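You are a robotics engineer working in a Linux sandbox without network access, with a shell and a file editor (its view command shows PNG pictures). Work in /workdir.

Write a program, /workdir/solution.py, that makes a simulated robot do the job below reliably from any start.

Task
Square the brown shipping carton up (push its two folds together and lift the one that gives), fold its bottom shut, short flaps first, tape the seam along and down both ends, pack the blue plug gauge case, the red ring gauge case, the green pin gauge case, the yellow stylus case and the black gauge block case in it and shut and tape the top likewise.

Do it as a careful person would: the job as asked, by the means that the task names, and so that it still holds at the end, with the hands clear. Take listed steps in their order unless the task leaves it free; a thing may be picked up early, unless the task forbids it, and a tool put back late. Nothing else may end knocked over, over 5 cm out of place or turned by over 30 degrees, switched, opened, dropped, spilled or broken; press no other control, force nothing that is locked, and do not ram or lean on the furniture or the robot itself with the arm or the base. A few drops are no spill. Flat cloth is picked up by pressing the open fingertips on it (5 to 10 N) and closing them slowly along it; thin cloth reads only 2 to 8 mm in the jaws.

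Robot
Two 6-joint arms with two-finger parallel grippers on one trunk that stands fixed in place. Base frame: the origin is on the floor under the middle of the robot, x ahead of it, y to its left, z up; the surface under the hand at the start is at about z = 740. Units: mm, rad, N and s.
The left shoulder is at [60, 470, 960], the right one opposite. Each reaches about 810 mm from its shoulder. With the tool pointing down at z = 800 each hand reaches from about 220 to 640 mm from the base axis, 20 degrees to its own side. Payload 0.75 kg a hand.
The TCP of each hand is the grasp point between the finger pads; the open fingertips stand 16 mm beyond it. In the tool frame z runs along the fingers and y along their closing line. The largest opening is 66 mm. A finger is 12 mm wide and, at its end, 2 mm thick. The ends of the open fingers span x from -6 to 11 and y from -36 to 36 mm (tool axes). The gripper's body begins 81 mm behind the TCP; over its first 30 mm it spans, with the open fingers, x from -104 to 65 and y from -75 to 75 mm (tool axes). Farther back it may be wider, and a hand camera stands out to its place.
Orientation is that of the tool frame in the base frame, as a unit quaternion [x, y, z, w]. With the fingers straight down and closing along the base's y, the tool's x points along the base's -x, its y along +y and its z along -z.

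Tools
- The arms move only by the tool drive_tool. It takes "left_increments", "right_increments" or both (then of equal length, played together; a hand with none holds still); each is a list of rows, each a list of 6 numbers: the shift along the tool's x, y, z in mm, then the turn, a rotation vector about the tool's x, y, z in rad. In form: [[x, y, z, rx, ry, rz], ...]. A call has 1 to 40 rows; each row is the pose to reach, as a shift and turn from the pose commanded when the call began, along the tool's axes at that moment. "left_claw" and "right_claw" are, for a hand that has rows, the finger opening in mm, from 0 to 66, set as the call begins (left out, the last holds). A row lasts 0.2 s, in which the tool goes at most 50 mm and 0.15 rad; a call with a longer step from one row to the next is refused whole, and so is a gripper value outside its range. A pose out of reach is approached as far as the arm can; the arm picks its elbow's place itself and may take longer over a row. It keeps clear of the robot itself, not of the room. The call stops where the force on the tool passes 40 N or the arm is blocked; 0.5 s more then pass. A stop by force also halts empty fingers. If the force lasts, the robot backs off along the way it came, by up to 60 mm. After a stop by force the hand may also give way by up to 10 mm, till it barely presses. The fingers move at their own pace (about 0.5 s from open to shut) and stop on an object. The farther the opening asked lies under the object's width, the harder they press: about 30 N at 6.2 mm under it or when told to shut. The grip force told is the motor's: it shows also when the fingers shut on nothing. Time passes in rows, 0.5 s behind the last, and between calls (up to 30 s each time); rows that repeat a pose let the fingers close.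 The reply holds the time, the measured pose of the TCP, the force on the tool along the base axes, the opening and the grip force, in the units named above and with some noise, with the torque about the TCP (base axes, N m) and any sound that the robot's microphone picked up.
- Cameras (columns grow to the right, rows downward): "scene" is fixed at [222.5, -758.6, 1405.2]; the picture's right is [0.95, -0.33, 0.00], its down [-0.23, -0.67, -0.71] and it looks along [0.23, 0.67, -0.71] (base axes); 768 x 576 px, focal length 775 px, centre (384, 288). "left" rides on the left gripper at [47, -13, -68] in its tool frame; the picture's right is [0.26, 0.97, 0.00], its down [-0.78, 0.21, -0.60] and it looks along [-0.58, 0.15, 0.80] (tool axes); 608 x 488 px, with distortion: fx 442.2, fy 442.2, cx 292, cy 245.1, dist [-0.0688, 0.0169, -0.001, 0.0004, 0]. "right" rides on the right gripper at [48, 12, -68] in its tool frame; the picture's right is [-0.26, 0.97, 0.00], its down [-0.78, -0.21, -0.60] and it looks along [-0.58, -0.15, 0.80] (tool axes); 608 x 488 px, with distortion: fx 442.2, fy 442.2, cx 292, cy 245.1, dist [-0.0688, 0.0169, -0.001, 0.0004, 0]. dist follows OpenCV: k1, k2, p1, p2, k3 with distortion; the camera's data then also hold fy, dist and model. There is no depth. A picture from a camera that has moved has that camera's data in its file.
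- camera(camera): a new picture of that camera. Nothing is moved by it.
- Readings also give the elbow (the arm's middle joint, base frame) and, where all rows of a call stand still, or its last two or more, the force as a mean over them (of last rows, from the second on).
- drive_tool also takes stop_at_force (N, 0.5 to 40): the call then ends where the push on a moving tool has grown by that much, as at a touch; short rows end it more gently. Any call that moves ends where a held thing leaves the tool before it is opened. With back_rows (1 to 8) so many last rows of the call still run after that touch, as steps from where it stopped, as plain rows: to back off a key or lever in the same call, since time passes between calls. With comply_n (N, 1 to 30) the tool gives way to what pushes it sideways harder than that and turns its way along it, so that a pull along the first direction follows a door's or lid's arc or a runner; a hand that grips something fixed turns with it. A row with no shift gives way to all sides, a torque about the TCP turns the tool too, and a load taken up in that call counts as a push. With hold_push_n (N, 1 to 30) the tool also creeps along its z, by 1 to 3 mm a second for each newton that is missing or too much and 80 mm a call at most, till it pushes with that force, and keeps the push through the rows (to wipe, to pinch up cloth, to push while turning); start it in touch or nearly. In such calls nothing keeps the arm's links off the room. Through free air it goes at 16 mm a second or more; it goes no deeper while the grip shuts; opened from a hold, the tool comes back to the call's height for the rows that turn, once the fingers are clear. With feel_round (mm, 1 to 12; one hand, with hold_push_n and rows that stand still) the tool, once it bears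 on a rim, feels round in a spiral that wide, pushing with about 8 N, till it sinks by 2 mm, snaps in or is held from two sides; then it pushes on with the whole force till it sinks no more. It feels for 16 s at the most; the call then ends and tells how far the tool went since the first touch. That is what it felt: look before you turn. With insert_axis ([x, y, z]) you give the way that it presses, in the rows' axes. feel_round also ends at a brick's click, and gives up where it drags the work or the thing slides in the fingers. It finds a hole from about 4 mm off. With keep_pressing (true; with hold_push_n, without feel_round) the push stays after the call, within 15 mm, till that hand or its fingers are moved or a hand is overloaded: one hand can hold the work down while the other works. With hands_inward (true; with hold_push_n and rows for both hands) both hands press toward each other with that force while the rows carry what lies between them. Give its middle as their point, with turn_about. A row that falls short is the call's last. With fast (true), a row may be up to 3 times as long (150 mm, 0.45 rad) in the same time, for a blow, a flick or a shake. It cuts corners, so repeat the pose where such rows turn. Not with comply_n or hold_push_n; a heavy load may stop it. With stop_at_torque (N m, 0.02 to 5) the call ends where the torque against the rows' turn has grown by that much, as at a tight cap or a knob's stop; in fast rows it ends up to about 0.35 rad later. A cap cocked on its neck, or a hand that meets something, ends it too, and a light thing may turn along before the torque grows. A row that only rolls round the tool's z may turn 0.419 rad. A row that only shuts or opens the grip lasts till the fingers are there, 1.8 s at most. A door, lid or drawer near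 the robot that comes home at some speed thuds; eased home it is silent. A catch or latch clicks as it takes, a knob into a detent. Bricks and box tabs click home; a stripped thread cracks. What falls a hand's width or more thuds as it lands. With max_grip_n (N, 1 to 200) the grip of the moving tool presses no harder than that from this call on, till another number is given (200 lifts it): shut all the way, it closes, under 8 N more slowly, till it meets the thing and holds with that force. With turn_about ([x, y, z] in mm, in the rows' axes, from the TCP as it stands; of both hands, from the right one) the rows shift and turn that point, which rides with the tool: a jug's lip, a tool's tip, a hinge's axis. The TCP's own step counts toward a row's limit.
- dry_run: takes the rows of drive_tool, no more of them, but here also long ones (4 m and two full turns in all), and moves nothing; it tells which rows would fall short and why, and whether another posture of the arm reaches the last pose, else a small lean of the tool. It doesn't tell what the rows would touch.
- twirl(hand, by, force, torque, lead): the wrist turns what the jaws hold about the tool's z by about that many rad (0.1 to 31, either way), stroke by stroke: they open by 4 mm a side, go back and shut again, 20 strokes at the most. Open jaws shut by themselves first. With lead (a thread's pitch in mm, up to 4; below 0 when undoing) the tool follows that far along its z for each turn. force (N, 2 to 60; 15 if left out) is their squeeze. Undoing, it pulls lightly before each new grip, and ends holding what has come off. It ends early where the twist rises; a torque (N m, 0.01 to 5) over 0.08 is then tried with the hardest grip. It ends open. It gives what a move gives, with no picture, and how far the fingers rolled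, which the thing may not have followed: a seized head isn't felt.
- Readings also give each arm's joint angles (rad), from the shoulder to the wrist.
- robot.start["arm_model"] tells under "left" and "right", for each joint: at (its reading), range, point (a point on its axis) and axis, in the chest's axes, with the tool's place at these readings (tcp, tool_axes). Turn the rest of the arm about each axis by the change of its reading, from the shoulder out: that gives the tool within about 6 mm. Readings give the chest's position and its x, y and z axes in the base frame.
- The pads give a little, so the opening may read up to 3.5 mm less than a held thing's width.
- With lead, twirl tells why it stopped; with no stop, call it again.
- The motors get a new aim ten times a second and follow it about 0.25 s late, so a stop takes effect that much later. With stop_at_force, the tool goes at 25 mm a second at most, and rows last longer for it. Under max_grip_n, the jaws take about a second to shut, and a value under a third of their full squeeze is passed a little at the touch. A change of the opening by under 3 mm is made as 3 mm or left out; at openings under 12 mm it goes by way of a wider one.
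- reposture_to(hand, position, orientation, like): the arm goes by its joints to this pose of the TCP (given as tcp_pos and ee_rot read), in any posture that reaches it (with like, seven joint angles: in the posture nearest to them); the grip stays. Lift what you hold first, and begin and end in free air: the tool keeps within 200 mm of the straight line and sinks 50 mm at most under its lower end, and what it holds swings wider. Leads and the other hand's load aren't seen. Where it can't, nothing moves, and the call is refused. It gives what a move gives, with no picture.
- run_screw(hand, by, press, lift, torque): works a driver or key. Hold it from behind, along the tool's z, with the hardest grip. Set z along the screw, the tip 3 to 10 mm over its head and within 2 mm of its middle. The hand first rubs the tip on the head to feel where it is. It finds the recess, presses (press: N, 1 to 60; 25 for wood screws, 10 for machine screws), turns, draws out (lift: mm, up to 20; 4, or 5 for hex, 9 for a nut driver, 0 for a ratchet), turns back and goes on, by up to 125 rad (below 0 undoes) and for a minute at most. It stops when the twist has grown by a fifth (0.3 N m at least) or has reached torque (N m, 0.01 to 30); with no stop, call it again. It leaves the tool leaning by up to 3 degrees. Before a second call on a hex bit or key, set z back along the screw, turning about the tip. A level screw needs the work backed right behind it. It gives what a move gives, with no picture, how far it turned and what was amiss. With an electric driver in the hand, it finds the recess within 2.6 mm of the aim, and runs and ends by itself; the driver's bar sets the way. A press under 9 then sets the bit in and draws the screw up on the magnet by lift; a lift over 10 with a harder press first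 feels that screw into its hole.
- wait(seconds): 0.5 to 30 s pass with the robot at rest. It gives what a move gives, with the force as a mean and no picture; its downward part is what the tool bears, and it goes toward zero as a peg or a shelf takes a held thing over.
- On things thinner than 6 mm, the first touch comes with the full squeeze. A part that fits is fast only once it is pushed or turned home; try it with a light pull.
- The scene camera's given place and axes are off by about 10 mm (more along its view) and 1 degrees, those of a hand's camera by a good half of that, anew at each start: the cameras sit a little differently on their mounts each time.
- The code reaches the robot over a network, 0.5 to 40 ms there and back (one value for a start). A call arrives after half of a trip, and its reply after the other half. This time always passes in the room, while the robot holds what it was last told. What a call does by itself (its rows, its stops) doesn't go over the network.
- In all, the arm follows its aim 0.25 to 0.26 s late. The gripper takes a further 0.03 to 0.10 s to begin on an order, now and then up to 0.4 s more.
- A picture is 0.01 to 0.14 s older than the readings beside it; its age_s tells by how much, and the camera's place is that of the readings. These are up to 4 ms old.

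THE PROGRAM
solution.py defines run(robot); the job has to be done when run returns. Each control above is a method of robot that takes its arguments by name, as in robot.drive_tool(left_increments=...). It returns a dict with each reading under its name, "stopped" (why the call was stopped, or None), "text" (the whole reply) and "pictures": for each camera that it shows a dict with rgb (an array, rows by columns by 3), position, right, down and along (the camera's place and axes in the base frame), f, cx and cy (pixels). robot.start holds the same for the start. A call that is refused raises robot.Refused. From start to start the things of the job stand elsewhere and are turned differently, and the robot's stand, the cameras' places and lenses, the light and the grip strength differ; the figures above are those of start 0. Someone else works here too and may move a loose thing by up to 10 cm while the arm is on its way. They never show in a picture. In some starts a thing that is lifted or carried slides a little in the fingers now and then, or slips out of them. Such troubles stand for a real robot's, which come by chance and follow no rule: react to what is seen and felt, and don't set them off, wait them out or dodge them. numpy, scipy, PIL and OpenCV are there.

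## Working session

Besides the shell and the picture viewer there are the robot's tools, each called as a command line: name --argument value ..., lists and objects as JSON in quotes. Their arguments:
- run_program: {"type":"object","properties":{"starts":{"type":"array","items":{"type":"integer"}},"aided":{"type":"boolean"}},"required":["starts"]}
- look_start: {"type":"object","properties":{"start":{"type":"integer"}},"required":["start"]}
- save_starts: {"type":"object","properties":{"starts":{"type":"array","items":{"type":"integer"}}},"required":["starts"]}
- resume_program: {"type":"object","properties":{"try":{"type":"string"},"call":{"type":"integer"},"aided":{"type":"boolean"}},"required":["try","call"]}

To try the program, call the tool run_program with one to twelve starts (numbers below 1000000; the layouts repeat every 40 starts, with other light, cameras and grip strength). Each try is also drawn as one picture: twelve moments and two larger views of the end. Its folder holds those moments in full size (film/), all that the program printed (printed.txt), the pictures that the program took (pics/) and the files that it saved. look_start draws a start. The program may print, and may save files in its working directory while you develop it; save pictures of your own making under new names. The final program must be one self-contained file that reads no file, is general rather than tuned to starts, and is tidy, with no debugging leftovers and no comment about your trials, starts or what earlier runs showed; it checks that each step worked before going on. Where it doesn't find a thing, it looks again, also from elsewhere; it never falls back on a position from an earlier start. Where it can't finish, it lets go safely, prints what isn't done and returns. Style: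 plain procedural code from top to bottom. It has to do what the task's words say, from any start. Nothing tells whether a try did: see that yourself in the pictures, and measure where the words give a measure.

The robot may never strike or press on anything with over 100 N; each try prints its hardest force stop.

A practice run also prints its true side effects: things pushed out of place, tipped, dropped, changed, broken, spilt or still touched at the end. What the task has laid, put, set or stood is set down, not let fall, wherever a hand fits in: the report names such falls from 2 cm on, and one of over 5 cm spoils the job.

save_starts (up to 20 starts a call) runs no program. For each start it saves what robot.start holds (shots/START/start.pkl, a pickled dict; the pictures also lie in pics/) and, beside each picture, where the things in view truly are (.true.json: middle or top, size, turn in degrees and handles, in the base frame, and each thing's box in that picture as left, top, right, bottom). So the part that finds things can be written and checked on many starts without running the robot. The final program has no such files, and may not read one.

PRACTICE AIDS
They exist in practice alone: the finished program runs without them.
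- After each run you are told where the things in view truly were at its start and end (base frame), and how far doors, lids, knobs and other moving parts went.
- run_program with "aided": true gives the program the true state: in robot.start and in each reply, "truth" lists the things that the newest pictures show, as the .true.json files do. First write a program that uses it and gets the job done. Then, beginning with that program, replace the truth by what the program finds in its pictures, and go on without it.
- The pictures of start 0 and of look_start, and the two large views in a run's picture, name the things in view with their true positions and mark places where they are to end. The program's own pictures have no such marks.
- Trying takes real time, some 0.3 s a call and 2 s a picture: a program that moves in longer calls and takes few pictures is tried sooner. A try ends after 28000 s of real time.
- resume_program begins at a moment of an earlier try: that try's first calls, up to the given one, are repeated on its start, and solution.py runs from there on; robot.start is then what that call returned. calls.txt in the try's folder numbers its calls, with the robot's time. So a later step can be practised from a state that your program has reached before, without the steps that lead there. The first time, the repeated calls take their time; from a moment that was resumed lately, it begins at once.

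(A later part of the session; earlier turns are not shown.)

```bash
cd /workdir; cat dev/mo.py
```

```text
import numpy as np
from scipy.spatial.transform import Rotation

X, Y, Z = np.eye(3)
rad = np.radians
HANDS = ('left', 'right')
SIDE = {'left': -1.0, 'right': 1.0}
SHOULDER = {'left': np.array([60., 470., 960.]), 'right': np.array([60., -470., 960.])}
UPPER, FORE, WRIST = np.hypot(60, 300), 300., 199.8
BEND = np.arctan2(60, 300)
LIMITS = np.array([[-3.0, 3.0], [-1.77, 1.19], [0.1, 3.05], [-3.0, 3.0], [0.2, 2.16], [-3.0, 3.0]])
FLANGE = np.array([[0, 0, 1.], [0, 1, 0], [-1, 0, 0]])
STIFFNESS = np.array([165., 200., 330., 70., 130., 16.])
SAG = np.array([0, 0.0027, 0.0014, 0.007, 0.004, 0])
FRICTION = np.array([0.003, 0.0072, 0.0075, 0.003, 0.004, 0.003])
GEARING = np.array([0.0003, 0.0015, 0.0002, 0.0005, 0.0005, 0])
HAND_BALLS = [[0, -55, -92, 26], [0, 55, -92, 26], [0, 0, -95, 36], [60, -15, -68, 16], [60, 15, -68, 16], [60, 0, -90, 28],
              [-55, 0, -117, 33], [-88, 0, -117, 33], [0, 0, -145, 42], [0, 0, -200, 48]]
PIVOT = np.array([0, 0, 11.5])
S = {}


class Trouble(Exception):
    pass


def check(fine, complaint):
    if not fine:
        raise Trouble(complaint)


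def unit(v):
    v = np.asarray(v, float)
    return v / np.linalg.norm(v)


def mat(r):
    return Rotation.from_rotvec(r).as_matrix()


def rot(axis, angle):
    x, y, z = unit(axis)
    K = np.array([[0, -z, y], [z, 0, -x], [-y, x, 0]])
    return np.eye(3) + np.sin(angle) * K + (1 - np.cos(angle)) * K @ K


def rotvec(R):
    return Rotation.from_matrix(R).as_rotvec()


def frame(z, x):
    z = unit(z)
    x = unit(np.asarray(x, float) - np.dot(x, z) * z)
    return np.column_stack([x, np.cross(z, x), z])


def chain(hand, q):
    s, (foot, G) = SIDE[hand], S[hand]['foot']
    A = G @ rot(Z, s * q[0])
    elbow = foot + A @ rot(Y, q[1]) @ [60., 0, 300.]
    B = A @ rot(Y, q[1] + q[2] - np.pi / 2)
    wrist = elbow + B[:, 0] * FORE
    C = B @ rot(X, s * q[3])
    D = C @ rot(Y, q[4])
    R = D @ rot(X, s * q[5]) @ FLANGE
    points = np.array([foot, foot, elbow, wrist, wrist, wrist])
    axes = np.array([s * G[:, 2], A[:, 1], A[:, 1], s * B[:, 0], C[:, 1], s * D[:, 0]])
    return wrist + R[:, 2] * WRIST, R, points, axes


def fk(hand, q):
    return chain(hand, q)[:2]


def ik(hand, p, R):
    s, (foot, G) = SIDE[hand], S[hand]['foot']
    w = (np.asarray(p) - R[:, 2] * WRIST - foot) @ G
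    d = min(np.linalg.norm(w), UPPER + FORE - 0.001)
    q1 = np.arctan2(w[1], w[0])
    q2 = np.arctan2(np.hypot(w[0], w[1]), w[2]) - np.arccos((UPPER**2 + d * d - FORE**2) / (2 * UPPER * d)) - BEND
    q3 = np.pi - np.arccos((UPPER**2 + FORE**2 - d * d) / (2 * UPPER * FORE)) + BEND
    M = (G @ rot(Z, q1) @ rot(Y, q2 + q3 - np.pi / 2)).T @ R @ FLANGE.T
    return np.array([s * q1, q2, q3, s * np.arctan2(M[1, 0], -M[2, 0]), np.arccos(np.clip(M[0, 0], -1, 1)),
                     s * np.arctan2(M[0, 1], M[0, 2])])


def spare_reach(hand, p, R):
    return UPPER + FORE - 2 - np.linalg.norm(p - R[:, 2] * WRIST - S[hand]['foot'][0])


def margin(hand, p, R):
    """How many mm of reach an arm has to spare in a pose; 0.01 rad to a joint's limit counts as 1 mm."""
    q = ik(hand, p, R) - S[hand]['offset']
    return min(100 * (q - LIMITS[:, 0]).min(), 100 * (LIMITS[:, 1] - q).min(), spare_reach(hand, p, R))


def reachable(hand, p, R, push=(0, 0, 0)):
    """This pose, leaned a few degrees about the tip if the arm falls short of it."""
    tip = p + R @ S[hand]['tip']
    for _ in range(24):
        if spare_reach(hand, p, R) < 0:
            R = rot(np.cross(p - R[:, 2] * WRIST - tip, SHOULDER[hand] - tip), rad(0.5)) @ R
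            p = tip - R @ S[hand]['tip']
    return p, R, np.asarray(push, float)


def torques(points, axes, at, force):
    return np.sum(np.cross((at - points) / 1000, force) * axes, axis=1)


def weight_torques(hand, q):
    p, R, points, axes = chain(hand, q)
    g = torques(points, axes, points[3] + 100 * R[:, 2], 9.8 * Z)
    g[:3] += torques(points, axes, (points[2] + points[3]) / 2, 7.8 * Z)[:3]
    g[:2] += torques(points, axes, (points[0] + points[2]) / 2, 9.8 * Z)[:2]
    return g


def call(name, **arguments):
    try:
        reply = getattr(S['robot'], name)(**arguments)
    except S['robot'].Refused as refusal:
        raise Trouble(str(refusal))
    S['now'].update(reply)
    S['heard'] += str(reply.get('heard', ''))
    return reply


def width(hand):
    return S['now'][hand + '_gripper_width']


def reading(hand):
    return np.array(S['now'][hand + '_tcp_pos'], float), Rotation.from_quat(S['now'][hand + '_ee_rot']).as_matrix()


def joints(hand):
    (p, R), (foot, G) = reading(hand), S[hand]['foot']
    return ik(hand, foot + G @ (p - SHOULDER[hand]), G @ R) + S[hand]['offset']


def pose(hand):
    return fk(hand, joints(hand))


def goal(hand):
    return fk(hand, S[hand]['q'])


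def restart(hand):
    """Commands the arm to stay where it is, so that its commanded pose is known again."""
    S[hand].update(q=joints(hand), slip=np.zeros(6), trim=np.zeros(6))
    p, R = S[hand]['sent'] = command(hand, S[hand]['q'], np.zeros(3))
    call('reposture_to', hand=hand, position=p.tolist(), orientation=Rotation.from_matrix(R).as_quat().tolist(),
         like=list(S['now'][hand + '_joint angles']))


def command(hand, q, push):
    """The pose to send so that the soft, rubbing joints come to q while the tool pushes with this force."""
    arm = S[hand]
    arm['slip'] = np.clip(arm['slip'] + (q - arm['q']) / 0.004, -1, 1)
    arm['q'], arm['push'] = q, push
    p, R, points, axes = chain(hand, q)
    load = torques(points, axes, p + R @ arm['tip'], push) + torques(points, axes, p + R @ arm['load'][1], arm['load'][0] * Z)
    g = weight_torques(hand, q)
    give = load / STIFFNESS + SAG * g + (FRICTION + GEARING * np.abs(g + load)) * arm['slip']
    (p, R), (foot, G) = fk(hand, q - arm['offset'] + give + arm['trim']), arm['foot']
    return SHOULDER[hand] + (p - foot) @ G, G.T @ R


def play(tracks, **options):
    """tracks: for each hand a list of (joint angles, push), one for each row."""
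    poses = {h: [S[h]['sent']] for h in tracks}
    for row in zip(*tracks.values()):
        steps = {h: (*poses[h][-1], *command(h, *aim)) for h, aim in zip(tracks, row)}
        n = int(max(max(np.linalg.norm(p1 - p0) / 48, np.linalg.norm(rotvec(R1 @ R0.T)) / 0.145) for p0, R0, p1, R1 in steps.values())) + 1
        for h, (p0, R0, p1, R1) in steps.items():
            poses[h] += [(p0 + t * (p1 - p0), mat(t * rotvec(R1 @ R0.T)) @ R0) for t in np.arange(1, n + 1) / n]
    for first in range(1, len(poses[h]), 40):
        arguments = dict(options)
        for hand, way in poses.items():
            p0, R0 = way[first - 1]
            arguments[hand + '_increments'] = [np.r_[R0.T @ (p - p0), rotvec(R0.T @ R)].tolist() for p, R in way[first:first + 40]]
            S[hand]['sent'] = way[first:first + 40][-1]
        reply = call('drive_tool', **arguments)
        stopped = reply['stopped'] or next((key for key in reply if 'out of reach' in key), None)
        if stopped:
            for hand in tracks:
                restart(hand)
            raise Trouble(stopped)


def move(left=None, right=None, speed=25., turn=0.1, hold=0, by_joints=False, **options):
    """Takes the hands through lists of (position, axes) or (position, axes, push)."""
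    ways = {h: [(*goal(h), S[h]['push'])] + [reachable(h, *pose) for pose in way] for h, way in (('left', left), ('right', right)) if way}
    if any(spare_reach(h, *pose[:2]) < -2 for h in ways for pose in ways[h]):
        raise Trouble('an arm does not reach that far')
    tracks = {h: [] for h in ways}
    for i in range(len(next(iter(ways.values()))) - 1):
        def between(h, t):
            (p0, R0, f0), (p1, R1, f1) = ways[h][i:i + 2]
            if by_joints:
                return (1 - t) * ik(h, p0, R0) + t * ik(h, p1, R1), f0 + t * (f1 - f0)
            return ik(h, p0 + t * (p1 - p0), mat(t * rotvec(R1 @ R0.T)) @ R0), f0 + t * (f1 - f0)
        need = 0
        for h in ways:
            P = [fk(h, between(h, t)[0]) for t in np.linspace(0, 1, 7)]
            need = max(need, np.linalg.norm(ways[h][i + 1][2] - ways[h][i][2]) / 6,
                       *[6 * max(np.linalg.norm(b[0] - a[0]) / speed, np.linalg.norm(rotvec(b[1] @ a[1].T)) / turn) for a, b in zip(P, P[1:])])
        n = int(need) + 1
        for h in ways:
            tracks[h] += [between(h, (j + 1) / n) for j in range(n)]
    for h, track in tracks.items():
        Q = np.array([q for q, _ in track])
        within = np.clip(Q, *(LIMITS + [-0.03, 0.02]).T + S[h]['offset'])
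        check(max(map(length, Q, within)) < 25 and np.abs(np.diff([S[h]['q'], *Q], axis=0)).max() < 1, f'the {h} arm cannot go there')
        track[:] = [(q, push) for q, (_, push) in zip(within, track)]
        track += track[-1:] * hold
    play(tracks, **options)


def settle(*hands, within=2.5):
    for _ in range(3):
        off = [h for h in hands if np.linalg.norm(np.subtract(*[p + R @ S[h]['tip'] for p, R in (pose(h), goal(h))])) > within]
        if not off:
            return
        for h in off:
            miss = S[h]['q'] - joints(h)
            short = miss * S[h]['slip'] > 0
            S[h]['trim'] = S[h]['trim'] + np.clip(miss, -0.02, 0.02) * np.where(short, 1, 0.5)
            S[h]['slip'] = np.where(np.abs(miss) > 0.002, np.sign(miss), S[h]['slip'])
        play({h: [(S[h]['q'], S[h]['push'])] for h in off})


def balls(hand, q, opening, held=()):
    """Spheres (x, y, z, radius) that wrap the hand, its load and the forearm."""
    p, R, points, _ = chain(hand, q)
    local = np.array([[2, s * (opening / 2 + out), z, r] for s in (-1, 1) for out, z, r in ((2, 8, 9), (8, -20, 17), (12, -50, 22))]
                     + HAND_BALLS + list(held), float)
    forearm = [np.r_[points[3] + t * (points[2] - points[3]), 45] for t in (0.25, 0.5, 0.75, 1)]
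    return np.vstack([np.c_[p + local[:, :3] @ R.T, local[:, 3]], forearm])


def distances(points, skip=()):
    """From each point to each of the boxes that wrap the known things."""
    boxes = [box for name, boxes in S['things'].items() if name not in skip for box in boxes]
    centres, axes, halves = (np.array(column) for column in zip(*boxes))
    d = np.abs(np.einsum('nbi,bij->nbj', points[:, None] - centres, axes)) - halves
    return np.linalg.norm(np.maximum(d, 0), axis=2) + np.minimum(d.max(axis=2), 0)


def gaps(hand, q, opening):
    """From each sphere of an arm to each sphere of the other arm and to each known thing."""
    B, other = balls(hand, q, opening, S[hand]['held']), S['other arm']
    return np.hstack([np.linalg.norm(B[:, None, :3] - other[:, :3], axis=2) - other[:, 3], distances(B[:, :3])]) - B[:, 3:]


def mind_other(hand):
    other = HANDS[hand == 'left']
    S['other arm'] = balls(other, S[other]['q'], width(other), S[other]['held'])


def room(ways, opening=66, skip=('carton', 'table')):
    """Yields how many mm the arms have to spare along these ways."""
    poses = [(hand, *pose[:2]) for hand, way in ways.items() for pose in way]
    for hand, p, R in poses:
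        yield margin(hand, p, R)
    for hand, p, R in poses:
        B = balls(hand, ik(hand, p, R), opening)
        yield (distances(B[:, :3], skip) - B[:, 3:]).min()


def choose(options, rooms, enough=15):
    """Of (cost, option) pairs the option that is best by its least room minus its cost."""
    best, chosen = -np.inf, None
    for cost, option in sorted(options, key=lambda pair: pair[0]):
        least = enough
        if least - cost <= best:
            break
        for spare in rooms(option):
            least = min(least, spare)
            if least < 0 or least - cost <= best:
                break
        else:
            best, chosen = least - cost, option
    return chosen


def length(a, b):
    """About how many mm an arm sweeps between two postures."""
    return np.abs((b - a) * [450, 450, 350, 120, 220, 90]).sum()


def travel(hand, to, opening=None, **options):
    """Takes one hand to a pose round everything that is known to stand in the way."""
    mind_other(hand)
    S[hand]['trim'] = np.zeros(6)
    if opening is not None:
        options[hand + '_claw'] = opening
    first, last, opening = S[hand]['q'], ik(hand, *reachable(hand, *to)[:2]), max(width(hand), opening or 0)
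    need = np.minimum(np.minimum(gaps(hand, first, opening), gaps(hand, last, opening)) - 4, 25)

    def free(a, b):
        steps = np.linspace(0, 1, int(length(a, b) / 30) + 3)[1:]
        return all((gaps(hand, a + t * (b - a), opening) >= need).all() for t in steps[np.argsort(np.abs(steps - 0.5))])

    rng = np.random.default_rng(0)
    nodes, ways = [first], [[]]
    ends, backs = [last], [[last]]
    way = [last] if free(first, last) else None
    for spread in np.repeat([0.15, 0.3, 0.5, 0.8], 4):
        if way:
            break
        tries = first + rng.uniform(-0.1, 1.1, (25, 1)) * (last - first) + rng.normal(size=(25, 6)) * spread - [0, spread / 2, 0, 0, 0, 0]
        for q in sorted(np.clip(tries, LIMITS[:, 0] + [0.1, 0.1, 0.4, 0.1, 0.1, 0.1], LIMITS[:, 1] - 0.1), key=lambda q: length(first, q) + length(q, last)):
            if (gaps(hand, q, opening) < need).any():
                continue
            i, j = (next((k for k in np.argsort([length(n, q) for n in tree])[:3] if free(tree[k], q)), None) for tree in (nodes, ends))
            if i is not None and j is not None:
                way = ways[i] + [q] + backs[j]
                break
            if i is not None:
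                nodes.append(q), ways.append(ways[i] + [q])
            if j is not None:
                ends.append(q), backs.append([q] + backs[j])
    if not way:
        raise Trouble(f'no free way for the {hand} arm')
    move(**{hand: [fk(hand, q) for q in way]}, by_joints=True, **{'speed': 40, 'turn': 0.14, **options})


def trust(hand, errors):
    """Takes on the errors of the joint readings (6), of the camera's mount (3 + 3) and of the arm's foot (3 + 2)."""
    S[hand].update(offset=errors[:6], mount=(errors[6:9], mat(errors[9:12])), foot=(SHOULDER[hand] + errors[12:15], mat([*errors[15:], 0])))


def carry(hand, tip=(2, 0, 16), load=(0, PIVOT), held=(), undo=None):
    """Notes a hand's working point, the weight and middle of its load, the spheres that wrap this, and how to set it down again."""
    S[hand].update(tip=np.array(tip, float), load=load, held=list(held), undo=undo)


def begin(robot):
    S.update(robot=robot, now=dict(robot.start), things=dict(shoulders=[(at - 60 * Z, np.eye(3), np.array([50, 50, 110])) for at in SHOULDER.values()]), heard='', tries=0, left={}, right={})
    for hand in HANDS:
        carry(hand)
        trust(hand, np.zeros(17))
```

```bash
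cd /workdir; cat dev/see.py
```

```text
import cv2
from scipy.ndimage import map_coordinates
from scipy.optimize import least_squares
from scipy.sparse import coo_matrix
from scipy.sparse.csgraph import connected_components
from mo import *

TABLE = 740.
LEVELS = np.array([TABLE, TABLE + 12.8])
HEIGHTS = dict(side=TABLE + 83.5, flaps=TABLE + 131, bottom=TABLE + 52.3)
CASES = dict(blue=(90, 36, 28), red=(48, 48, 30), green=(52, 48, 32), yellow=(75, 36, 26), black=(50, 40, 28))
ANY = (-180, 180)
COLOURS = dict(brown=((38, 72), (0.19, 9), (0.15, 9)), red=((-25, 22), (0.25, 9), (0.15, 9)), yellow=((69, 105), (0.25, 9), (0.2, 9)),
               green=((120, 180), (0.15, 9), (0.12, 9)), blue=((-150, -105), (0.22, 9), (0.15, 9)), black=(ANY, (0, 0.15), (0.62, 9)),
               scarlet=((-25, 20), (0.55, 9), (0.15, 9)), grey=(ANY, (0, 0.25), (0.2, 0.68)), plain=(ANY, (0, 0.2), (0, 9)), white=(ANY, (0, 0.12), (0.7, 9)))


def snap(hand):
    picture = call('camera', camera=hand)['pictures'][hand]
    p, R = reading(hand)
    axes = Rotation.from_matrix(np.column_stack([picture['right'], picture['down'], picture['along']])).as_matrix()
    return aim(dict(hand=hand, rgb=picture['rgb'], q=joints(hand) - S[hand]['offset'], mount=(R.T @ (picture['position'] - p), R.T @ axes),
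                    focal=np.array([picture['f'], picture['fy']]), centre=np.array([picture['cx'], picture['cy']]), dist=picture['dist']))


def learn_camera(hand, views):
    """Which pixels the fingers leave clear, and which colour the bare table has in this camera."""
    pictures = np.array([v['rgb'] for v in views if v['hand'] == hand])
    pixels = pictures[:, ::8, ::8].reshape(-1, 3).astype(np.float32)
    pixels = pixels[pixels.max(axis=1) < 250]
    pixels = pixels[pixels[:, 2] > np.percentile(pixels[:, 2], 75)]
    S[hand].update(clear=cv2.erode(np.uint8(np.sort(pictures.max(axis=3), axis=0)[-2] > 90) * 255, np.ones((7, 7))),
                   white=np.median(pixels / pixels[:, 1:2], axis=0), lens=next(v['mount'] for v in views if v['hand'] == hand))


def aim(view):
    arm = S[view['hand']]
    p, R = fk(view['hand'], view['q'] + arm['offset'])
    view['eye'], view['axes'] = p + R @ (view['mount'][0] + arm['mount'][0]), R @ view['mount'][1] @ arm['mount'][1]
    return view


def project(view, points):
    c = (np.asarray(points) - view['eye']) @ view['axes']
    n = c[..., :2] / np.maximum(c[..., 2:], 1)
    r = np.minimum((n * n).sum(axis=-1, keepdims=True), 2)
    k1, k2, p1, p2, _ = view['dist']
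    return (n * (1 + r * (k1 + r * k2) + 2 * (n @ [p2, p1])[..., None]) + r * [p2, p1]) * view['focal'] + view['centre']


def sample(view, image, points):
    pixels = project(view, points).astype(np.float32)
    return cv2.remap(image, pixels[..., 0], pixels[..., 1], cv2.INTER_LINEAR)


def grid(low, high, step, z):
    x, y = np.meshgrid(np.arange(low[0], high[0], step), np.arange(low[1], high[1], step), indexing='ij')
    return np.dstack([x, y, np.full_like(x, z)])


def features(view):
    """Distinct spots of a picture as seen from above: their places on the table, rays in the camera's axes, and looks."""
    middle = view['eye'] + view['axes'][:, 2] * (TABLE - view['eye'][2]) / view['axes'][2, 2]
    points = grid(middle - 350, middle + 350, 0.7, TABLE + 5)
    grey = cv2.GaussianBlur(cv2.cvtColor(view['rgb'], cv2.COLOR_RGB2GRAY), (0, 0), 0.6)
    inside = cv2.erode(sample(view, S[view['hand']]['clear'], points), np.ones((9, 9)))
    spots, looks = cv2.SIFT_create(1500, contrastThreshold=0.012).detectAndCompute(sample(view, grey, points), inside)
    places = points[0, 0] + np.array([[s.pt[1], s.pt[0], 0] for s in spots]) * 0.7
    rays = (places - view['eye']) @ view['axes']
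    return places, rays / np.linalg.norm(rays, axis=1, keepdims=True), looks


def matches(views):
    """For all spots their view and ray; the pairs of spots that look alike; and which pairs lie in one plane."""
    found = [features(v) for v in views]
    first = np.cumsum([0] + [len(f[0]) for f in found])
    pairs, flat = [], []
    for i, (places, _, looks) in enumerate(found):
        for j in range(i):
            alike = np.array([(a.queryIdx, a.trainIdx) for a, b in cv2.BFMatcher().knnMatch(looks, found[j][2], k=2)
                              if a.distance < 0.78 * b.distance and np.linalg.norm(places[a.queryIdx] - found[j][0][a.trainIdx]) < 160])
            if len(alike) >= 12:
                good = cv2.findHomography(places[alike[:, 0], :2], found[j][0][alike[:, 1], :2], cv2.RANSAC, 4.0)[1].ravel() > 0
                pairs += list(alike + first[[i, j]])
                flat += list(good & (good.sum() >= 10))
    return np.repeat(np.arange(len(views)), np.diff(first)), np.vstack([f[1] for f in found]), np.array(pairs), np.array(flat)


def triangulate(views, seen, rays, spot):
    """The points that the rays meet in, and by how many pixels each ray misses its point."""
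    eyes = np.array([v['eye'] for v in views])[seen]
    rays = np.einsum('nij,nj->ni', np.array([v['axes'] for v in views])[seen], rays)
    across = np.eye(3) - rays[:, :, None] * rays[:, None]
    gather = coo_matrix((np.ones(len(spot)), (spot, np.arange(len(spot))))).tocsr()
    points = np.linalg.solve((gather @ across.reshape(-1, 9)).reshape(-1, 3, 3) + 1e-9 * np.eye(3),
                             (gather @ np.einsum('nij,nj->ni', across, eyes))[..., None])[..., 0]
    d = points[spot] - eyes
    return points, np.cross(rays, d) / np.linalg.norm(d, axis=1, keepdims=True) * views[0]['focal'][0]


def calibrate(views):
    """Finds the errors of both arms that make all views agree."""
    spread = np.array([0.04] * 6 + [6.] * 3 + [0.01] * 3 + [3.] * 3 + [0.006] * 2)
    seen, rays, pairs, good = matches(views)
    x = np.zeros(34)

    def meet(x, sightings):
        for hand, errors in zip(HANDS, x.reshape(2, 17) * spread):
            trust(hand, errors)
        return triangulate([aim(v) for v in views], *sightings)

    def misses(x):
        points, miss = meet(x, sightings)
        return np.r_[(miss * weight[spot, None]).ravel(), (points[:, 2] - level) * pull, x * 0.7]

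    for scales in ((30, 10, 4, 2), (2, 1.2, 1, 1)):
        spot = connected_components(coo_matrix((np.ones(good.sum()), pairs[good].T), shape=(len(seen),) * 2))[1]
        keep = np.bincount(spot)[spot] >= 3
        spot = np.unique(spot[keep], return_inverse=True)[1]
        sightings = seen[keep], rays[keep], spot
        for scale in scales:
            points, miss = meet(x, sightings)
            worst = np.zeros(len(points))
            np.maximum.at(worst, spot, np.linalg.norm(miss, axis=1))
            weight = 1 / np.sqrt(1 + (worst / scale) ** 4)
            off = points[:, 2, None] - LEVELS
            off -= max(np.arange(-7, 7, 0.25), key=lambda dz: weight @ np.exp(-((off - dz) / 1.5) ** 2).sum(axis=1))
            level = LEVELS[np.abs(off).argmin(axis=1)]
            pull = 0.25 * weight * (np.abs(off).min(axis=1) < 1.8) * (scale < 2)
            x = least_squares(misses, x, max_nfev=3).x
        miss = meet(x, (seen[pairs].ravel(), rays[pairs].reshape(-1, 3), np.repeat(np.arange(len(pairs)), 2)))[1]
        good = np.linalg.norm(miss[::2], axis=1) < 0.9
    if np.mean(worst < 2) < 0.6:
        raise Trouble('the pictures do not agree with each other')
    meet(x, sightings)


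def tints(view):
    """Hue in degrees, colourfulness and lightness of each pixel, with the bare table as white."""
    if 'tints' not in view:
        rgb = cv2.GaussianBlur(view['rgb'].astype(np.float32), (0, 0), 0.9) / S[view['hand']]['white']
        a, b = np.log((rgb[..., 0] + 8) / (rgb[..., 1] + 8)), np.log((rgb[..., 1] + 8) / (rgb[..., 2] + 8))
        light = rgb.max(axis=2)
        view['tints'] = np.degrees(np.arctan2(b, a)), np.hypot(a, b), light / max(np.percentile(light, 97), 190)
    return view['tints']


def filled(mask):
    return cv2.drawContours(mask, cv2.findContours(mask, cv2.RETR_EXTERNAL, cv2.CHAIN_APPROX_SIMPLE)[0], -1, 1, -1)


def patch(view, colour):
    """Where a picture shows this colour, and where it can be told at all."""
    hue, strength, light = tints(view)
    hues, strengths, lights = COLOURS[colour]
    mask = np.uint8((hue >= hues[0]) & (hue <= hues[1]) & (strength >= strengths[0]) & (strength <= strengths[1]) & (light >= lights[0]) & (light <= lights[1]))
    known = S[view['hand']]['clear'] // 255 if hues == ANY else np.uint8((light > 0.36) | (mask > 0))
    mask = cv2.morphologyEx(cv2.morphologyEx(mask & known, cv2.MORPH_OPEN, np.ones((2, 2))), cv2.MORPH_CLOSE, np.ones((5, 5)))
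    if colour == 'black':
        mask = dark_labels(mask, np.uint8((strength < 0.15) & (light < 0.58)))
    elif colour not in ('brown', 'white', 'plain'):
        mask = filled(mask)
    known = cv2.morphologyEx(cv2.morphologyEx(known | mask, cv2.MORPH_CLOSE, np.ones((5, 5))), cv2.MORPH_OPEN, np.ones((5, 5)))
    return mask, cv2.erode(known, np.ones((7, 7)), borderValue=0)


def dark_labels(white, dark):
    """The white labels that have a dark, colourless rim: the black case is known by its label."""
    labels = np.zeros_like(white)
    for outline in cv2.findContours(white, cv2.RETR_LIST, cv2.CHAIN_APPROX_SIMPLE)[0]:
        if 100 < cv2.contourArea(outline) < 15000:
            label = cv2.fillConvexPoly(np.zeros_like(white), cv2.convexHull(outline), 1)
            if white[label > 0].mean() > 0.5 and dark[cv2.dilate(label, np.ones((7, 7))) > cv2.dilate(label, np.ones((3, 3)))].mean() > 0.85:
                labels |= label
    return labels


def overview(views, colour, points):
    """For points in the room, the share of the views in which they have this colour."""
    votes = sum(sample(v, np.float32(np.dstack([m * k, k])), points) for v in views for m, k in [patch(v, colour)])
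    return votes[..., 0] / np.maximum(votes[..., 1], 0.9)


def block(centre, axes, half):
    corners = np.array([[-1, -1], [1, -1], [1, 1], [-1, 1], ])
    return [centre + (np.insert(corners, k, s, axis=1) * half) @ axes.T for k in range(3) for s in (-1, 1)]


def rims(faces, n=12):
    """Points all round the rim of each face."""
    return np.array([f if len(f) > 4 else (f[:, None] + (np.roll(f, -1, axis=0) - f)[:, None] * np.arange(n)[:, None] / n).reshape(-1, 3) for f in faces])


def search(share, points, shape, yaws):
    """The place and turn at which a shape, seen from above, covers a colour best and has none of it round about."""
    step = points[1, 0, 0] - points[0, 0, 0]
    best = []
    for yaw in yaws:
        outline = rims(shape([0, 0, yaw]))[..., 1::-1] / step
        n = int(np.abs(outline).max()) + 8
        inside = np.zeros((2 * n + 1, 2 * n + 1), np.float32)
        for face in outline:
            cv2.fillPoly(inside, [np.int32(np.round(face + n))], 1)
        around = cv2.dilate(inside, np.ones((13, 13))) - cv2.dilate(inside, np.ones((3, 3)))
        score = cv2.filter2D(np.float32(share), -1, inside / inside.sum() - around / around.sum(), borderType=cv2.BORDER_CONSTANT)
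        best.append((score.max(), *points.reshape(-1, 3)[score.argmax(), :2], yaw))
    return np.array(max(best)[1:]), max(best)[0]


def fit(views, colour, shape, guess, spread, reach=25, slack=3):
    """Moves a shape till its outline lies on the outline of a colour. Returns its figures and the share of the outline that agrees."""
    maps = []
    for view in views:
        mask, known = patch(view, colour)
        far = cv2.distanceTransform(1 - (cv2.morphologyEx(mask, cv2.MORPH_GRADIENT, cv2.getStructuringElement(cv2.MORPH_CROSS, (3, 3))) & known), cv2.DIST_L2, 5)
        maps.append((view, np.minimum(far + 0.5, 200) * (1 - 2. * mask), known))

    def misses(x):
        points = rims(shape(guess + x * spread))
        return np.r_[np.concatenate([map_coordinates(far, project(v, points[on]).T[::-1], order=1, mode='nearest') for (v, far, _), on in zip(maps, chosen)]), x]

    x = np.zeros(len(guess))
    for scale in np.maximum(reach / 2.5 ** np.arange(5), 1.5):
        points, chosen = rims(shape(guess + x * spread)), []
        for view, _, known in maps:
            pixels = np.int32(np.round(project(view, points)))
            drawn = np.zeros_like(known)
            for face in pixels:
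                cv2.fillPoly(drawn, [face], 1)
            drawn = filled(cv2.morphologyEx(drawn, cv2.MORPH_CLOSE, np.ones((9, 9))))
            rim = known & (1 - cv2.erode(drawn, np.ones((3, 3))))
            chosen.append(rim[np.clip(pixels[..., 1], 0, len(rim) - 1), np.clip(pixels[..., 0], 0, rim.shape[1] - 1)] > 0)
        if sum(on.sum() for on in chosen) < 12:
            return guess, 0.
        x = least_squares(misses, x, loss='cauchy', f_scale=scale, bounds=(-3, 3), max_nfev=8).x
    return guess + x * spread, np.mean(np.abs(misses(x)[:-len(x)]) < slack)


def level(x, z):
    return np.array([x[0], x[1], z]), rot(Z, x[2])


def sides(x):
    """The directions away from the robot and to its left, as a thing is turned."""
    return rot(Z, x[2]).T[:2]


def top_of(x):
    return np.r_[x[:2], HEIGHTS[S['rests on']] + 52.3]


def on_seam(views, x):
    """The figures of the shut carton, shifted and turned onto the dark line between its flaps if this shows."""
    w, u = sides(x)
    along, across = np.meshgrid(np.arange(-110., 110), np.arange(-20, 20.1, 0.5))
    reds = [sample(v, np.float32(v['rgb'][..., 0]), top_of(x) + u * along[..., None] + w * across[..., None]) for v in views]
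    dark = np.mean([np.clip(1 - red / (np.median(red, axis=0) + 1), 0, 0.3) for red in reds], axis=0)
    score, shift, turn = max((dark[np.int32(40.5 + 2 * (shift - turn * along[0])), np.arange(220)].mean(), shift, turn)
                             for shift in np.arange(-10, 10.1, 0.5) for turn in np.arange(-0.08, 0.081, 0.005))
    dbg('seam', score, shift, np.degrees(turn))
    return x + np.r_[shift * w[:2], turn, np.zeros(5)] * (score > 0.05)


def tape_tint(view, x):
    """How much redder than the board beside it the strip's place is, in steps from the right end over the top to the left end."""
    w, u = sides(x)
    along, across = np.meshgrid(np.arange(-8.5, 9) * 19.3, np.arange(-44., 45, 2))
    points = top_of(x) + u * np.clip(along, -118.5, 118.5)[..., None] - Z * np.maximum(np.abs(along) - 116, 0)[..., None] + w * across[..., None]
    rgb = sample(view, cv2.GaussianBlur(np.float32(view['rgb']), (0, 0), 1), points) + 4
    red, off = np.log(rgb[..., 0] / rgb[..., 1]), np.abs(across[:, 0])
    return np.median(red[off < 16], axis=0) - np.median(red[off > 31], axis=0)


def carton_faces(middle, axes, shear, upper, lower):
    """Walls and flaps of the carton. The flaps' angles run near, left, far, right."""
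    w, u, v = axes.T
    wall = w * np.sin(shear) - u * np.cos(shear)
    corners = [middle + 80 * a * wall + 115 * b * u for a, b in ((-1, -1), (-1, 1), (1, 1), (1, -1))]
    faces = []
    for i, (t, high) in enumerate(zip((u, wall, -u, -wall), (50.5, 47, 50.5, 47))):
        a, b, out = corners[i], corners[(i + 1) % 4], np.cross(v, t)
        faces.append(np.array([a - 3 * t - high * v, b + 3 * t - high * v, b + 3 * t + high * v, a - 3 * t + high * v]) + 3.5 * out)
        for up, angle in ((v, upper[i]), (-v, lower)):
            flap = 80 * (up * np.cos(angle) - out * np.sin(angle))
            faces.append(np.array([a + t, b - t, b - t + flap, a + t + flap]) + high * up + 1.75 * (out * (1 + np.cos(angle)) + up * np.sin(angle)))
    return faces


def carton_shape(x):
    """x: place, turn, the angle between the walls, and the angles of the four flaps that are being worked on."""
    middle, axes = level(x, HEIGHTS[S['rests on']])
    if S['rests on'] == 'side':
        middle, axes = middle - 80 * (1 - np.sin(x[3])) * Z, axes @ rot(Y, -np.pi / 2)
    return carton_faces(middle, axes, x[3], x[4:], np.pi / 2 * (S['rests on'] == 'bottom'))


def flat_shape(x):
    return carton_shape(np.r_[x, rad(2), np.zeros(4)])


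def tray_shape(x):
    return block(*level(x, TABLE + 8), np.array([135, 95, 8]))


def case_shape(colour, floor=TABLE + 4):
    half = np.array(CASES[colour]) / 2
    if colour == 'black':
        return lambda x: block(*level(x, floor + 2 * half[2]), np.array([21, 10.5, 0]))[-1:]
    return lambda x: block(*level(x, floor + half[2]), half)


def gun_faces(origin, axes):
    """The red parts of the tape gun, about the middle of its roll at the height of the handle's middle."""
    a = np.arange(48) * np.pi / 24
    return block(origin + axes @ [-124, -26, 0], axes, np.array([64, 11, 15])) + [origin + np.c_[37 * np.cos(a), 37 * np.sin(a), 27 + 0 * a] @ axes.T]


def gun_shape(x):
    return gun_faces(*level(x, TABLE + 29))


def held_axes(swing, rock):
    """The gun's axes in the tool's frame, when it has swung about the closing line and rocked between the fingers."""
    return rot(Y, rad(swing)) @ rot(X, rad(rock)) @ np.column_stack([Z, Y, -X])


def held_shape(x):
    """x: swing, the roller's distance along the gun and to its side, and rock."""
    axes = held_axes(x[0], x[3])
    return gun_faces(PIVOT + axes @ [x[1] - 106, 26, x[2]], axes)


def find(views, colour, shape, z, low, high, yaws=range(-90, 90, 6)):
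    """Place and turn of a thing that lies between two corners, or None."""
    points = grid((max(low[0], S['edge'] - 140 * (colour == 'brown')), low[1]), high, 2.5, z)
    guess, score = search(overview(views, colour, points), points, shape, rad(yaws))
    x, agrees = fit(views, colour, shape, guess, np.array([15, 15, 0.2]))
    S['dbg'] = score, agrees
    return x if score > 0.25 and agrees > 0.55 else None
```

```bash
cd /workdir; cat dev/ways.py
```

```text
from see import *

# Where each case goes in the carton: the far or near row, how far to the left, and the height of the case beneath it.
PACKING = dict(blue=(1, 0, 0), red=(-1, 27, 0), green=(-1, -28, 0), yellow=(1, 0, 28), black=(-1, 0, 31))


def sin(degrees):
    return np.sin(rad(degrees))


def cos(degrees):
    return np.cos(rad(degrees))


def at(place, R, push=(0, 0, 0), point=(2, 0, 16)):
    """The pose that puts a point of the hand, as a rule its tip, at a place."""
    return np.asarray(place, float) - R @ point, R, np.asarray(push, float)


def lean(toward, degrees, x):
    return frame(-Z * cos(degrees) - unit(toward) * sin(degrees), x)


def sliding(place, to, R):
    """A hand that presses down on a place and draws it to another."""
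    return [at(place + 60 * Z, R), at(place + 8 * Z, R), at(place, R, -7 * Z), at(to, R, 4 * unit(to - place) - 7 * Z), at(to + 3 * Z, R), at(to + 60 * Z, R)]


def squaring(x, back, angles, off=0, up=0):
    """The hands at the two folds of the carton as it opens to these angles; the left one leans back toward the robot by so many degrees."""
    w, u = sides(x)
    front = np.r_[x[:2], TABLE + 3.5 + up] + u * 80 * np.cos(x[3])
    way = dict(left=[], right=[])
    for angle in angles:
        wall = Z * sin(angle) - u * cos(angle)
        squeeze, inward = (np.interp(angle, [3, 8, 22, 38, 50, 65, 76, 100, 120], f) * (off == 0) for f in (
            [16, 22, 22, 9, 4, 3, 3, 2, 2], [0, 0, 0, 0, 4, 10, 16, 16, 9]))
        down = 4 * Z * (up == 0)
        R = rot(u, -rad(back)) @ lean(u, np.interp(angle, [45, 75], [26, 31]), -w)
        way['left'].append(at(front + u * (119 + off) - 2.5 * Z, R, -np.interp(angle, [65, 76], [squeeze, 0]) * u - down))
        way['right'].append(at(front - u * (115 + off) + wall * 163, lean(u, np.interp(angle, [20, 80], [0, 27]), -u),
                               squeeze * u - inward * wall, (-8, 0, 7)))
    return way


def tipping(x, to, angles, back=0):
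    """The right hand at the upper long flap of the lying carton as it is stood up and carried to another place."""
    way = []
    for angle in angles:
        now = x[:3] + (to[:3] - x[:3]) * angle / 90
        w, u = sides(now)
        along = rot(u, rad(20 + angle * 7 / 9)) @ w
        hinge = np.r_[now[:2], TABLE + 130.5 * sin(angle) + 83.5 * cos(angle)] + rot(u, rad(angle)) @ (81.7 * Z - 50.5 * w)
        way.append((hinge - along * (35 + back), frame(along, -u)))
    return dict(right=way)


def short_folding(x, height, angles, radius=48, off=0):
    """The inner fingers of both hands on the short flaps as these are bent in to these angles."""
    w, u = sides(x)
    way = dict(left=[], right=[])
    for hand, o, back in zip(HANDS, (u, -u), (15, 5)):
        for angle in angles:
            flap, out = Z * cos(angle) - o * sin(angle), o * cos(angle) + Z * sin(angle)
            R = frame(-Z - o * np.tan(rad(np.interp(angle, [0, 90, 160], [25, 20, 12]))) + w * np.tan(rad(back)), -w)
            way[hand].append(at(np.r_[x[:2], height + 47] + o * 116.7 + flap * radius + out * (3 + off) + w * 20, R, -3 * out * (angle > 140),
                                (6, -34 * np.sign(R[:, 1] @ o), 16)))
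    return way


def long_folding(x, height, angles, radius=60, off=0, press=0):
    """The shut fingers of both hands on the long flaps as these are bent to these angles."""
    w, u = sides(x)
    return {hand: [at(np.r_[x[:2], height + 50.5] + o * 81.7 + (Z * cos(a) - o * sin(a)) * radius + (o * cos(a) + Z * sin(a)) * (3 + off)
                      + u * (45 + ahead * cos(a)), R, -press * Z * (a > 88)) for a in angles]
            for hand, o, ahead, R in (('left', -w, 0, lean(u - w, 45, u - w) @ rot(Z, rad(150))), ('right', w, 10, lean(-u, 30, u)))}


def spreading(x, angles, off=0, up=0):
    """The shut fingers of both hands inside the long top flaps as these are bent outward to these angles."""
    w, u = sides(x)
    return {hand: [at(np.r_[x[:2], TABLE + 103 + up] + o * (79 - off) + (Z * cos(a) + o * sin(a)) * 66 + u * along, R) for a in angles]
            for hand, o, along, R in (('left', -w, 35, lean(u, 42, -u)), ('right', w, 50, lean(-u, 25, u)))}


def holding(x, height, whole, ups):
    """The left hand holding the carton: at a corner for a whole strip, else astride the seam."""
    w, u = sides(x)
    top = np.r_[x[:2], height + 52.3]
    if whole:
        R = lean(u - w, 58, u - w)
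        return dict(left=[at(top + 70 * u - 60 * w + up * Z, R @ rot(Z, rad(25)), -16 * Z * (up < 0.5)) for up in ups])
    return dict(left=[at(top + 75 * u + (up + 1.7) * Z, lean(u, 45, -u), -12 * Z * (up < 0.5), (8, 0, 16)) for up in ups])


def gun_pose(roller, ahead, slant, rock, push=(0, 0, 0)):
    """The pose that puts the gun's roller at a place, with its handle slanting ahead and rocked in the fingers by so many degrees."""
    swing, length, side = S['gun']
    along, forward, across = -Z * cos(slant) - ahead * sin(slant), ahead * cos(slant) - Z * sin(slant), np.cross(ahead, Z)
    R = rot(across, -rad(rock)) @ frame(along * cos(swing) - across * sin(swing), across)
    return at(roller - length * along - 33 * forward - side * across, R, push, PIVOT)


def taping(x, height, whole):
    """The right hand's ways for one strip of tape: to its start, along the seam, down the right end, and through the cut."""
    w, s = sides(x)[0], -sides(x)[1]
    top = np.r_[x[:2], height + 52.3]
    if whole:
        start = [(-153, 45, 25, 7, 0, 0), (-150, -40, 14, 7, 0, 0)]
        seam = [(-140, -40, 14, -6.5, 0, 0), (-131.5, -40, 14, -6.5, 6, 0), (-131.5, -25, 15, -6.5, 6, -2), (-131.5, -5, 18, -6.5, 6, -2),
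                (-130.5, 6, 20, -6.5, 3, -2), (-123.5, 13, 22, -6.5, 2, -1), (-113.5, 12, 25, -6.5, 2, 3), (-93, 12, 30, -6.5, 2, 6),
                (0, 12, 40, -6.5, 2, 6)]
    else:
        start = [(130, 70, 25, 0, 0, 0), (20, 50, 25, 0, 0, 0)]
        seam = [(20, 30, 25, -6.5, 0, 0), (20, 12, 25, -6.5, 0, 6), (35, 12, 30, -6.5, 2, 6)]
    seam += [(103, 12, 58, -6.5, 2, 6), (118, 12, 58, -6.5, 2, 4)]
    end = [(132, 13, 58, -6.5, 2, 0), (140, 0, 59, -6.5, 0, 0), (138, -24, 60, -6.5, 0, 0), (135, -29, 60, 8, 0, 0), (131.5, -29, 60, 8, -6, 0),
           (131.5, -52, 60, 8, -6, 1)]
    cut = [(131.5, -52, 45, 8, -4, 0), (131.5, -52, 33, 8, -4, 0)]
    away = [(180, -45, 30, 8, 0, 0), (215, 60, 25, 8, 0, 0)]
    drift = ([-135, -110], [2, 5.5]) if whole else ([20, 60, 118, 132], [0, -3, -3, 0])
    return [dict(right=[gun_pose(top + along * s + up * Z - np.interp(along, *drift) * w, s, slant, rock, forward * s - down * Z)
                        for along, up, slant, rock, forward, down in part]) for part in (start, seam, end, cut, away)]


def rolling(x, to, second, angles, lift=0, squeeze=0, off=0):
    """Both hands on the short walls of the carton as it is given a quarter turn, top toward the robot, and carried to another place."""
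    deep, high, away, up = (91.7, 83.5, 2, 45) if second else (83.5, 91.7, 40, 55)
    way = dict(left=[], right=[])
    for angle in angles:
        now = x[:3] + (to[:3] - x[:3]) * angle / 90
        w, u = sides(now)
        grip = np.r_[now[:2], TABLE + lift + deep * sin(angle) + high * cos(angle)] + rot(u, -rad(angle)) @ (away * w + up * Z)
        for hand, o in zip(HANDS, (u, -u)):
            way[hand].append(at(grip + o * (119 + off), rot(u, rad(105 - angle)) @ lean(o, 77.5, o), -o * squeeze, (3, 0, 16)))
    return way


def gun_lean(x):
    """By how many degrees the hand leans toward the robot at the handle of the lying gun."""
    return np.interp(x[0], [400, 480], [-4, 10])


def gun_lifting(x, heights, back=132):
    """The right hand at the handle of the lying gun, so many mm behind the roll, and on the arc on which the gun comes to hang."""
    ahead, left = sides(x)
    grip = np.r_[x[:2], TABLE + 39] - back * ahead - 26 * left
    return dict(right=[(grip + ahead * np.interp(up, [30, 60, 120, 180], [0, 12, 42, 72]) + up * Z, lean(-ahead, gun_lean(x), -ahead)) for up in heights])


def gun_laying(x, follow):
    """The right hand setting the hanging gun down on its nose and laying it over; it leans along with the gun for so many degrees."""
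    (swing, length, _), (ahead, left), last = S['gun'], sides(x), gun_lean(x)
    nose = np.r_[x[:2], TABLE] + 116 * ahead - 26 * left
    return dict(right=[at(nose - (length + 10) * (ahead * sin(a) - Z * cos(a)) + 29 * (ahead * cos(a) + Z * sin(a)) * min(a / 15, 1) + up * Z,
                          lean(-ahead, tilt, -ahead), point=PIVOT)
                       for a, tilt, up in ((0, swing, 50), (0, swing, 15), (15, swing + min(follow, 15), 0), (32, swing + follow, 0), (34, 25, 0), (45, 20, 0),
                                           (60, last + 5, 0), (75, last + 2, 0), (90, last, 0))])


def dragging(x, ups):
    """The right hand astride the right flap of the standing carton."""
    w, u = sides(x)
    return [at(np.r_[x[:2], HEIGHTS[S['rests on']] + 78 + up] - 116.7 * u, lean(-w, 0, -w)) for up in ups]


def floor(x):
    """The height of the tray's floor or of the table, whichever lies at this place."""
    return TABLE + 4 * np.all(np.abs(sides(S['tray'])[:, :2] @ (x[:2] - S['tray'][:2])) < [135, 95])


def gripping(x, turn, pitch, ups):
    """A hand astride a case, turned and leaning by so many degrees."""
    along = rot(Z, x[2] + rad(turn)) @ X
    return [at(np.r_[x[:2], floor(x) + 16 + up], lean(-along, pitch, along), point=PIVOT) for up in ups]


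def packing(x, colour, facing, ups):
    """The right hand lowering a case into the carton, leaning so that its broad body stays in the middle; facing is the side of its camera."""
    (row, along, beneath), half, (w, u) = PACKING[colour], CASES[colour][1] / 2, sides(x)
    inner = 14 + beneath / 10
    R = frame(-Z + (row * (inner + half) * w + (along - 11 * facing) * u) / 117, facing * u)
    return dict(right=[at(np.r_[x[:2], TABLE + 5 + beneath + up] + row * inner * w + along * u, R, -4 * Z * (up == 0),
                          PIVOT + [0, -half * np.sign(row * R[:, 1] @ w), 16]) for up in ups])


def packed_top(x, colour):
    """Points all over the top of a case that lies at its place in the carton."""
    (row, along, beneath), (length, wide, high) = PACKING[colour], CASES[colour]
    return grid((-wide / 2, -length / 2), (wide / 2, length / 2), 3, 0)[..., :2] @ sides(x) + level(x, TABLE + 7 + beneath + high)[0] + [
        row * (14 + beneath / 10 + wide / 2), along] @ sides(x)


def note_gun(x):
    S['gun place'] = np.array(x)
    centre, axes = level(x, TABLE + 28)
    S['things']['gun'] = [(centre, axes @ rot(Z, a), np.array([48, 27, 28])) for a in rad([0, 60, 120])] + [
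        (centre + axes @ [-124, -26, 0], axes, np.array([64, 12, 20])), (centre + axes @ [30, -42, 0], axes, np.array([90, 32, 28]))]


def note_tray(x):
    centre, axes = level(x, TABLE + 8)
    S['things']['tray'] = [(centre + axes @ at, axes, np.array(half)) for at, half in (
        ([131, 0, 0], [4, 95, 8]), ([-131, 0, 0], [4, 95, 8]), ([0, 91, 0], [135, 4, 8]), ([0, -91, 0], [135, 4, 8]))]


def note_case(colour, x):
    half = np.array(CASES[colour]) / 2
    S['cases'][colour] = x
    S['things'][colour] = [(*level(x, floor(x) + half[2]), half)]


def wrap_carton(x):
    S['carton'] = np.array(x)
    S['things']['carton'] = [(face.mean(axis=0), frame(np.cross(a, b), a), np.array([np.linalg.norm(a), np.linalg.norm(b), 5]) / 2)
                             for face in carton_shape(x) for a, b in [face[[1, 3]] - face[0]]]


def note_carton(x, rests=None):
    """Notes what the carton is about to be like. Till it has been looked at, what it was like before stays possible."""
    S['rests on'] = rests or S['rests on']
    S['guesses'].insert(0, (S['rests on'], np.array(x)))
    wrap_carton(x)


def note_room(leaflet, clutter):
    S['things'].update(table=[(np.array([500, 0, TABLE - 100]), np.eye(3), np.array([900, 1500, 100]))],
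                       stand=[(np.array([0, 0, 783]), np.eye(3), np.array([195, 700, 50]))],
                       clutter=[(np.array([500, clutter - 300, TABLE]), np.eye(3), np.array([400, 300, 55]))],
                       leaflet=[(np.array([leaflet + 104, -170, TABLE + 132]), rot(Y, rad(37)), np.array([4, 520, 166]))])


def outline(x, deep, long):
    """Points round the foot of a rectangle with these half sizes."""
    return rims(block(*level(x, TABLE + 8), np.array([deep, long, 0]))[-1:], 40)[0]


def flat_rooms(x, to, back):
    """Room for sliding the flat carton to another place and squaring it there."""
    skip = ('carton', 'table', 'stand')
    yield min(to[0] - S['edge'] - 60, to[0] - 198 * abs(np.sin(to[2])) - S['edge'] - 25)
    yield from room(dict(left=squaring(to, back, [2, 76], 10)['left'] + squaring(to, back, [76])['left']), 0)
    yield from room(dict(right=squaring(to, back, [2, 20], 10)['right'] + squaring(to, back, [45, 70, 90, 110, 138])['right']))
    first = np.minimum(distances(outline(x, 131, 196), skip).min(axis=0), 5)
    for t in (1, 0.5, 0.25, 0.1):
        yield 12 + 4 * (distances(outline(x + t * (to - x), 131, 196), skip).min(axis=0) - first).min()
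    lying = np.r_[to[:2] + 80 * np.cos(to[3]) * sides(to)[1][:2], to[2]]
    for back in (0, 80):
        yield from room(tipping(lying, lying, [0], back))


def standing_rooms(x, deep):
    """Room for the carton itself at this place."""
    yield outline(x, deep, 119)[:, 0].min() - S['edge'] + 10
    yield distances(outline(x, deep, 119), ('carton', 'table')).min() - 5


def closing_rooms(x, height):
    """Room for folding and taping the upper end of the carton at this place."""
    yield from standing_rooms(x, 84)
    skip = ('carton', 'table', 'gun')
    for part in taping(x, height, True):
        yield from room(part, 22, skip)
    yield from room(short_folding(x, height, [153, 100, 50, 0]))
    yield from room(long_folding(x, height, [95, 50, 0, -40]), 0)
    yield from room(holding(x, height, False, [0, 60]))
    yield from room(holding(x, height, True, [0, 30]), 0)
    if height == HEIGHTS['flaps']:
        yield from room(rolling(x, x, False, [0], off=12), 40)
    centre, axes = level(x, height)
    hand = balls('right', ik('right', *gun_lifting(S['gun place'], [0])['right'][0]), 66)
    yield (np.linalg.norm(np.maximum(np.abs((hand[:, :3] - centre) @ axes)[:, :2] - [84, 119], 0), axis=1) - hand[:, 3])[:-4].min()


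def lying_rooms(x):
    """Room for laying the carton on its side at this place and for taking it up again."""
    yield from standing_rooms(x, 92)
    yield from room(rolling(x, x, False, [90], off=12), 40)
    yield from room(rolling(x, x, True, [0], off=12), 40)


def upright_rooms(x):
    """Room for setting the carton on its bottom at this place and for spreading its top flaps."""
    yield from standing_rooms(x, 84)
    yield from room(rolling(x, x, True, [90], off=12), 40)
    yield from room(spreading(x, [0, 36]), 0)
```

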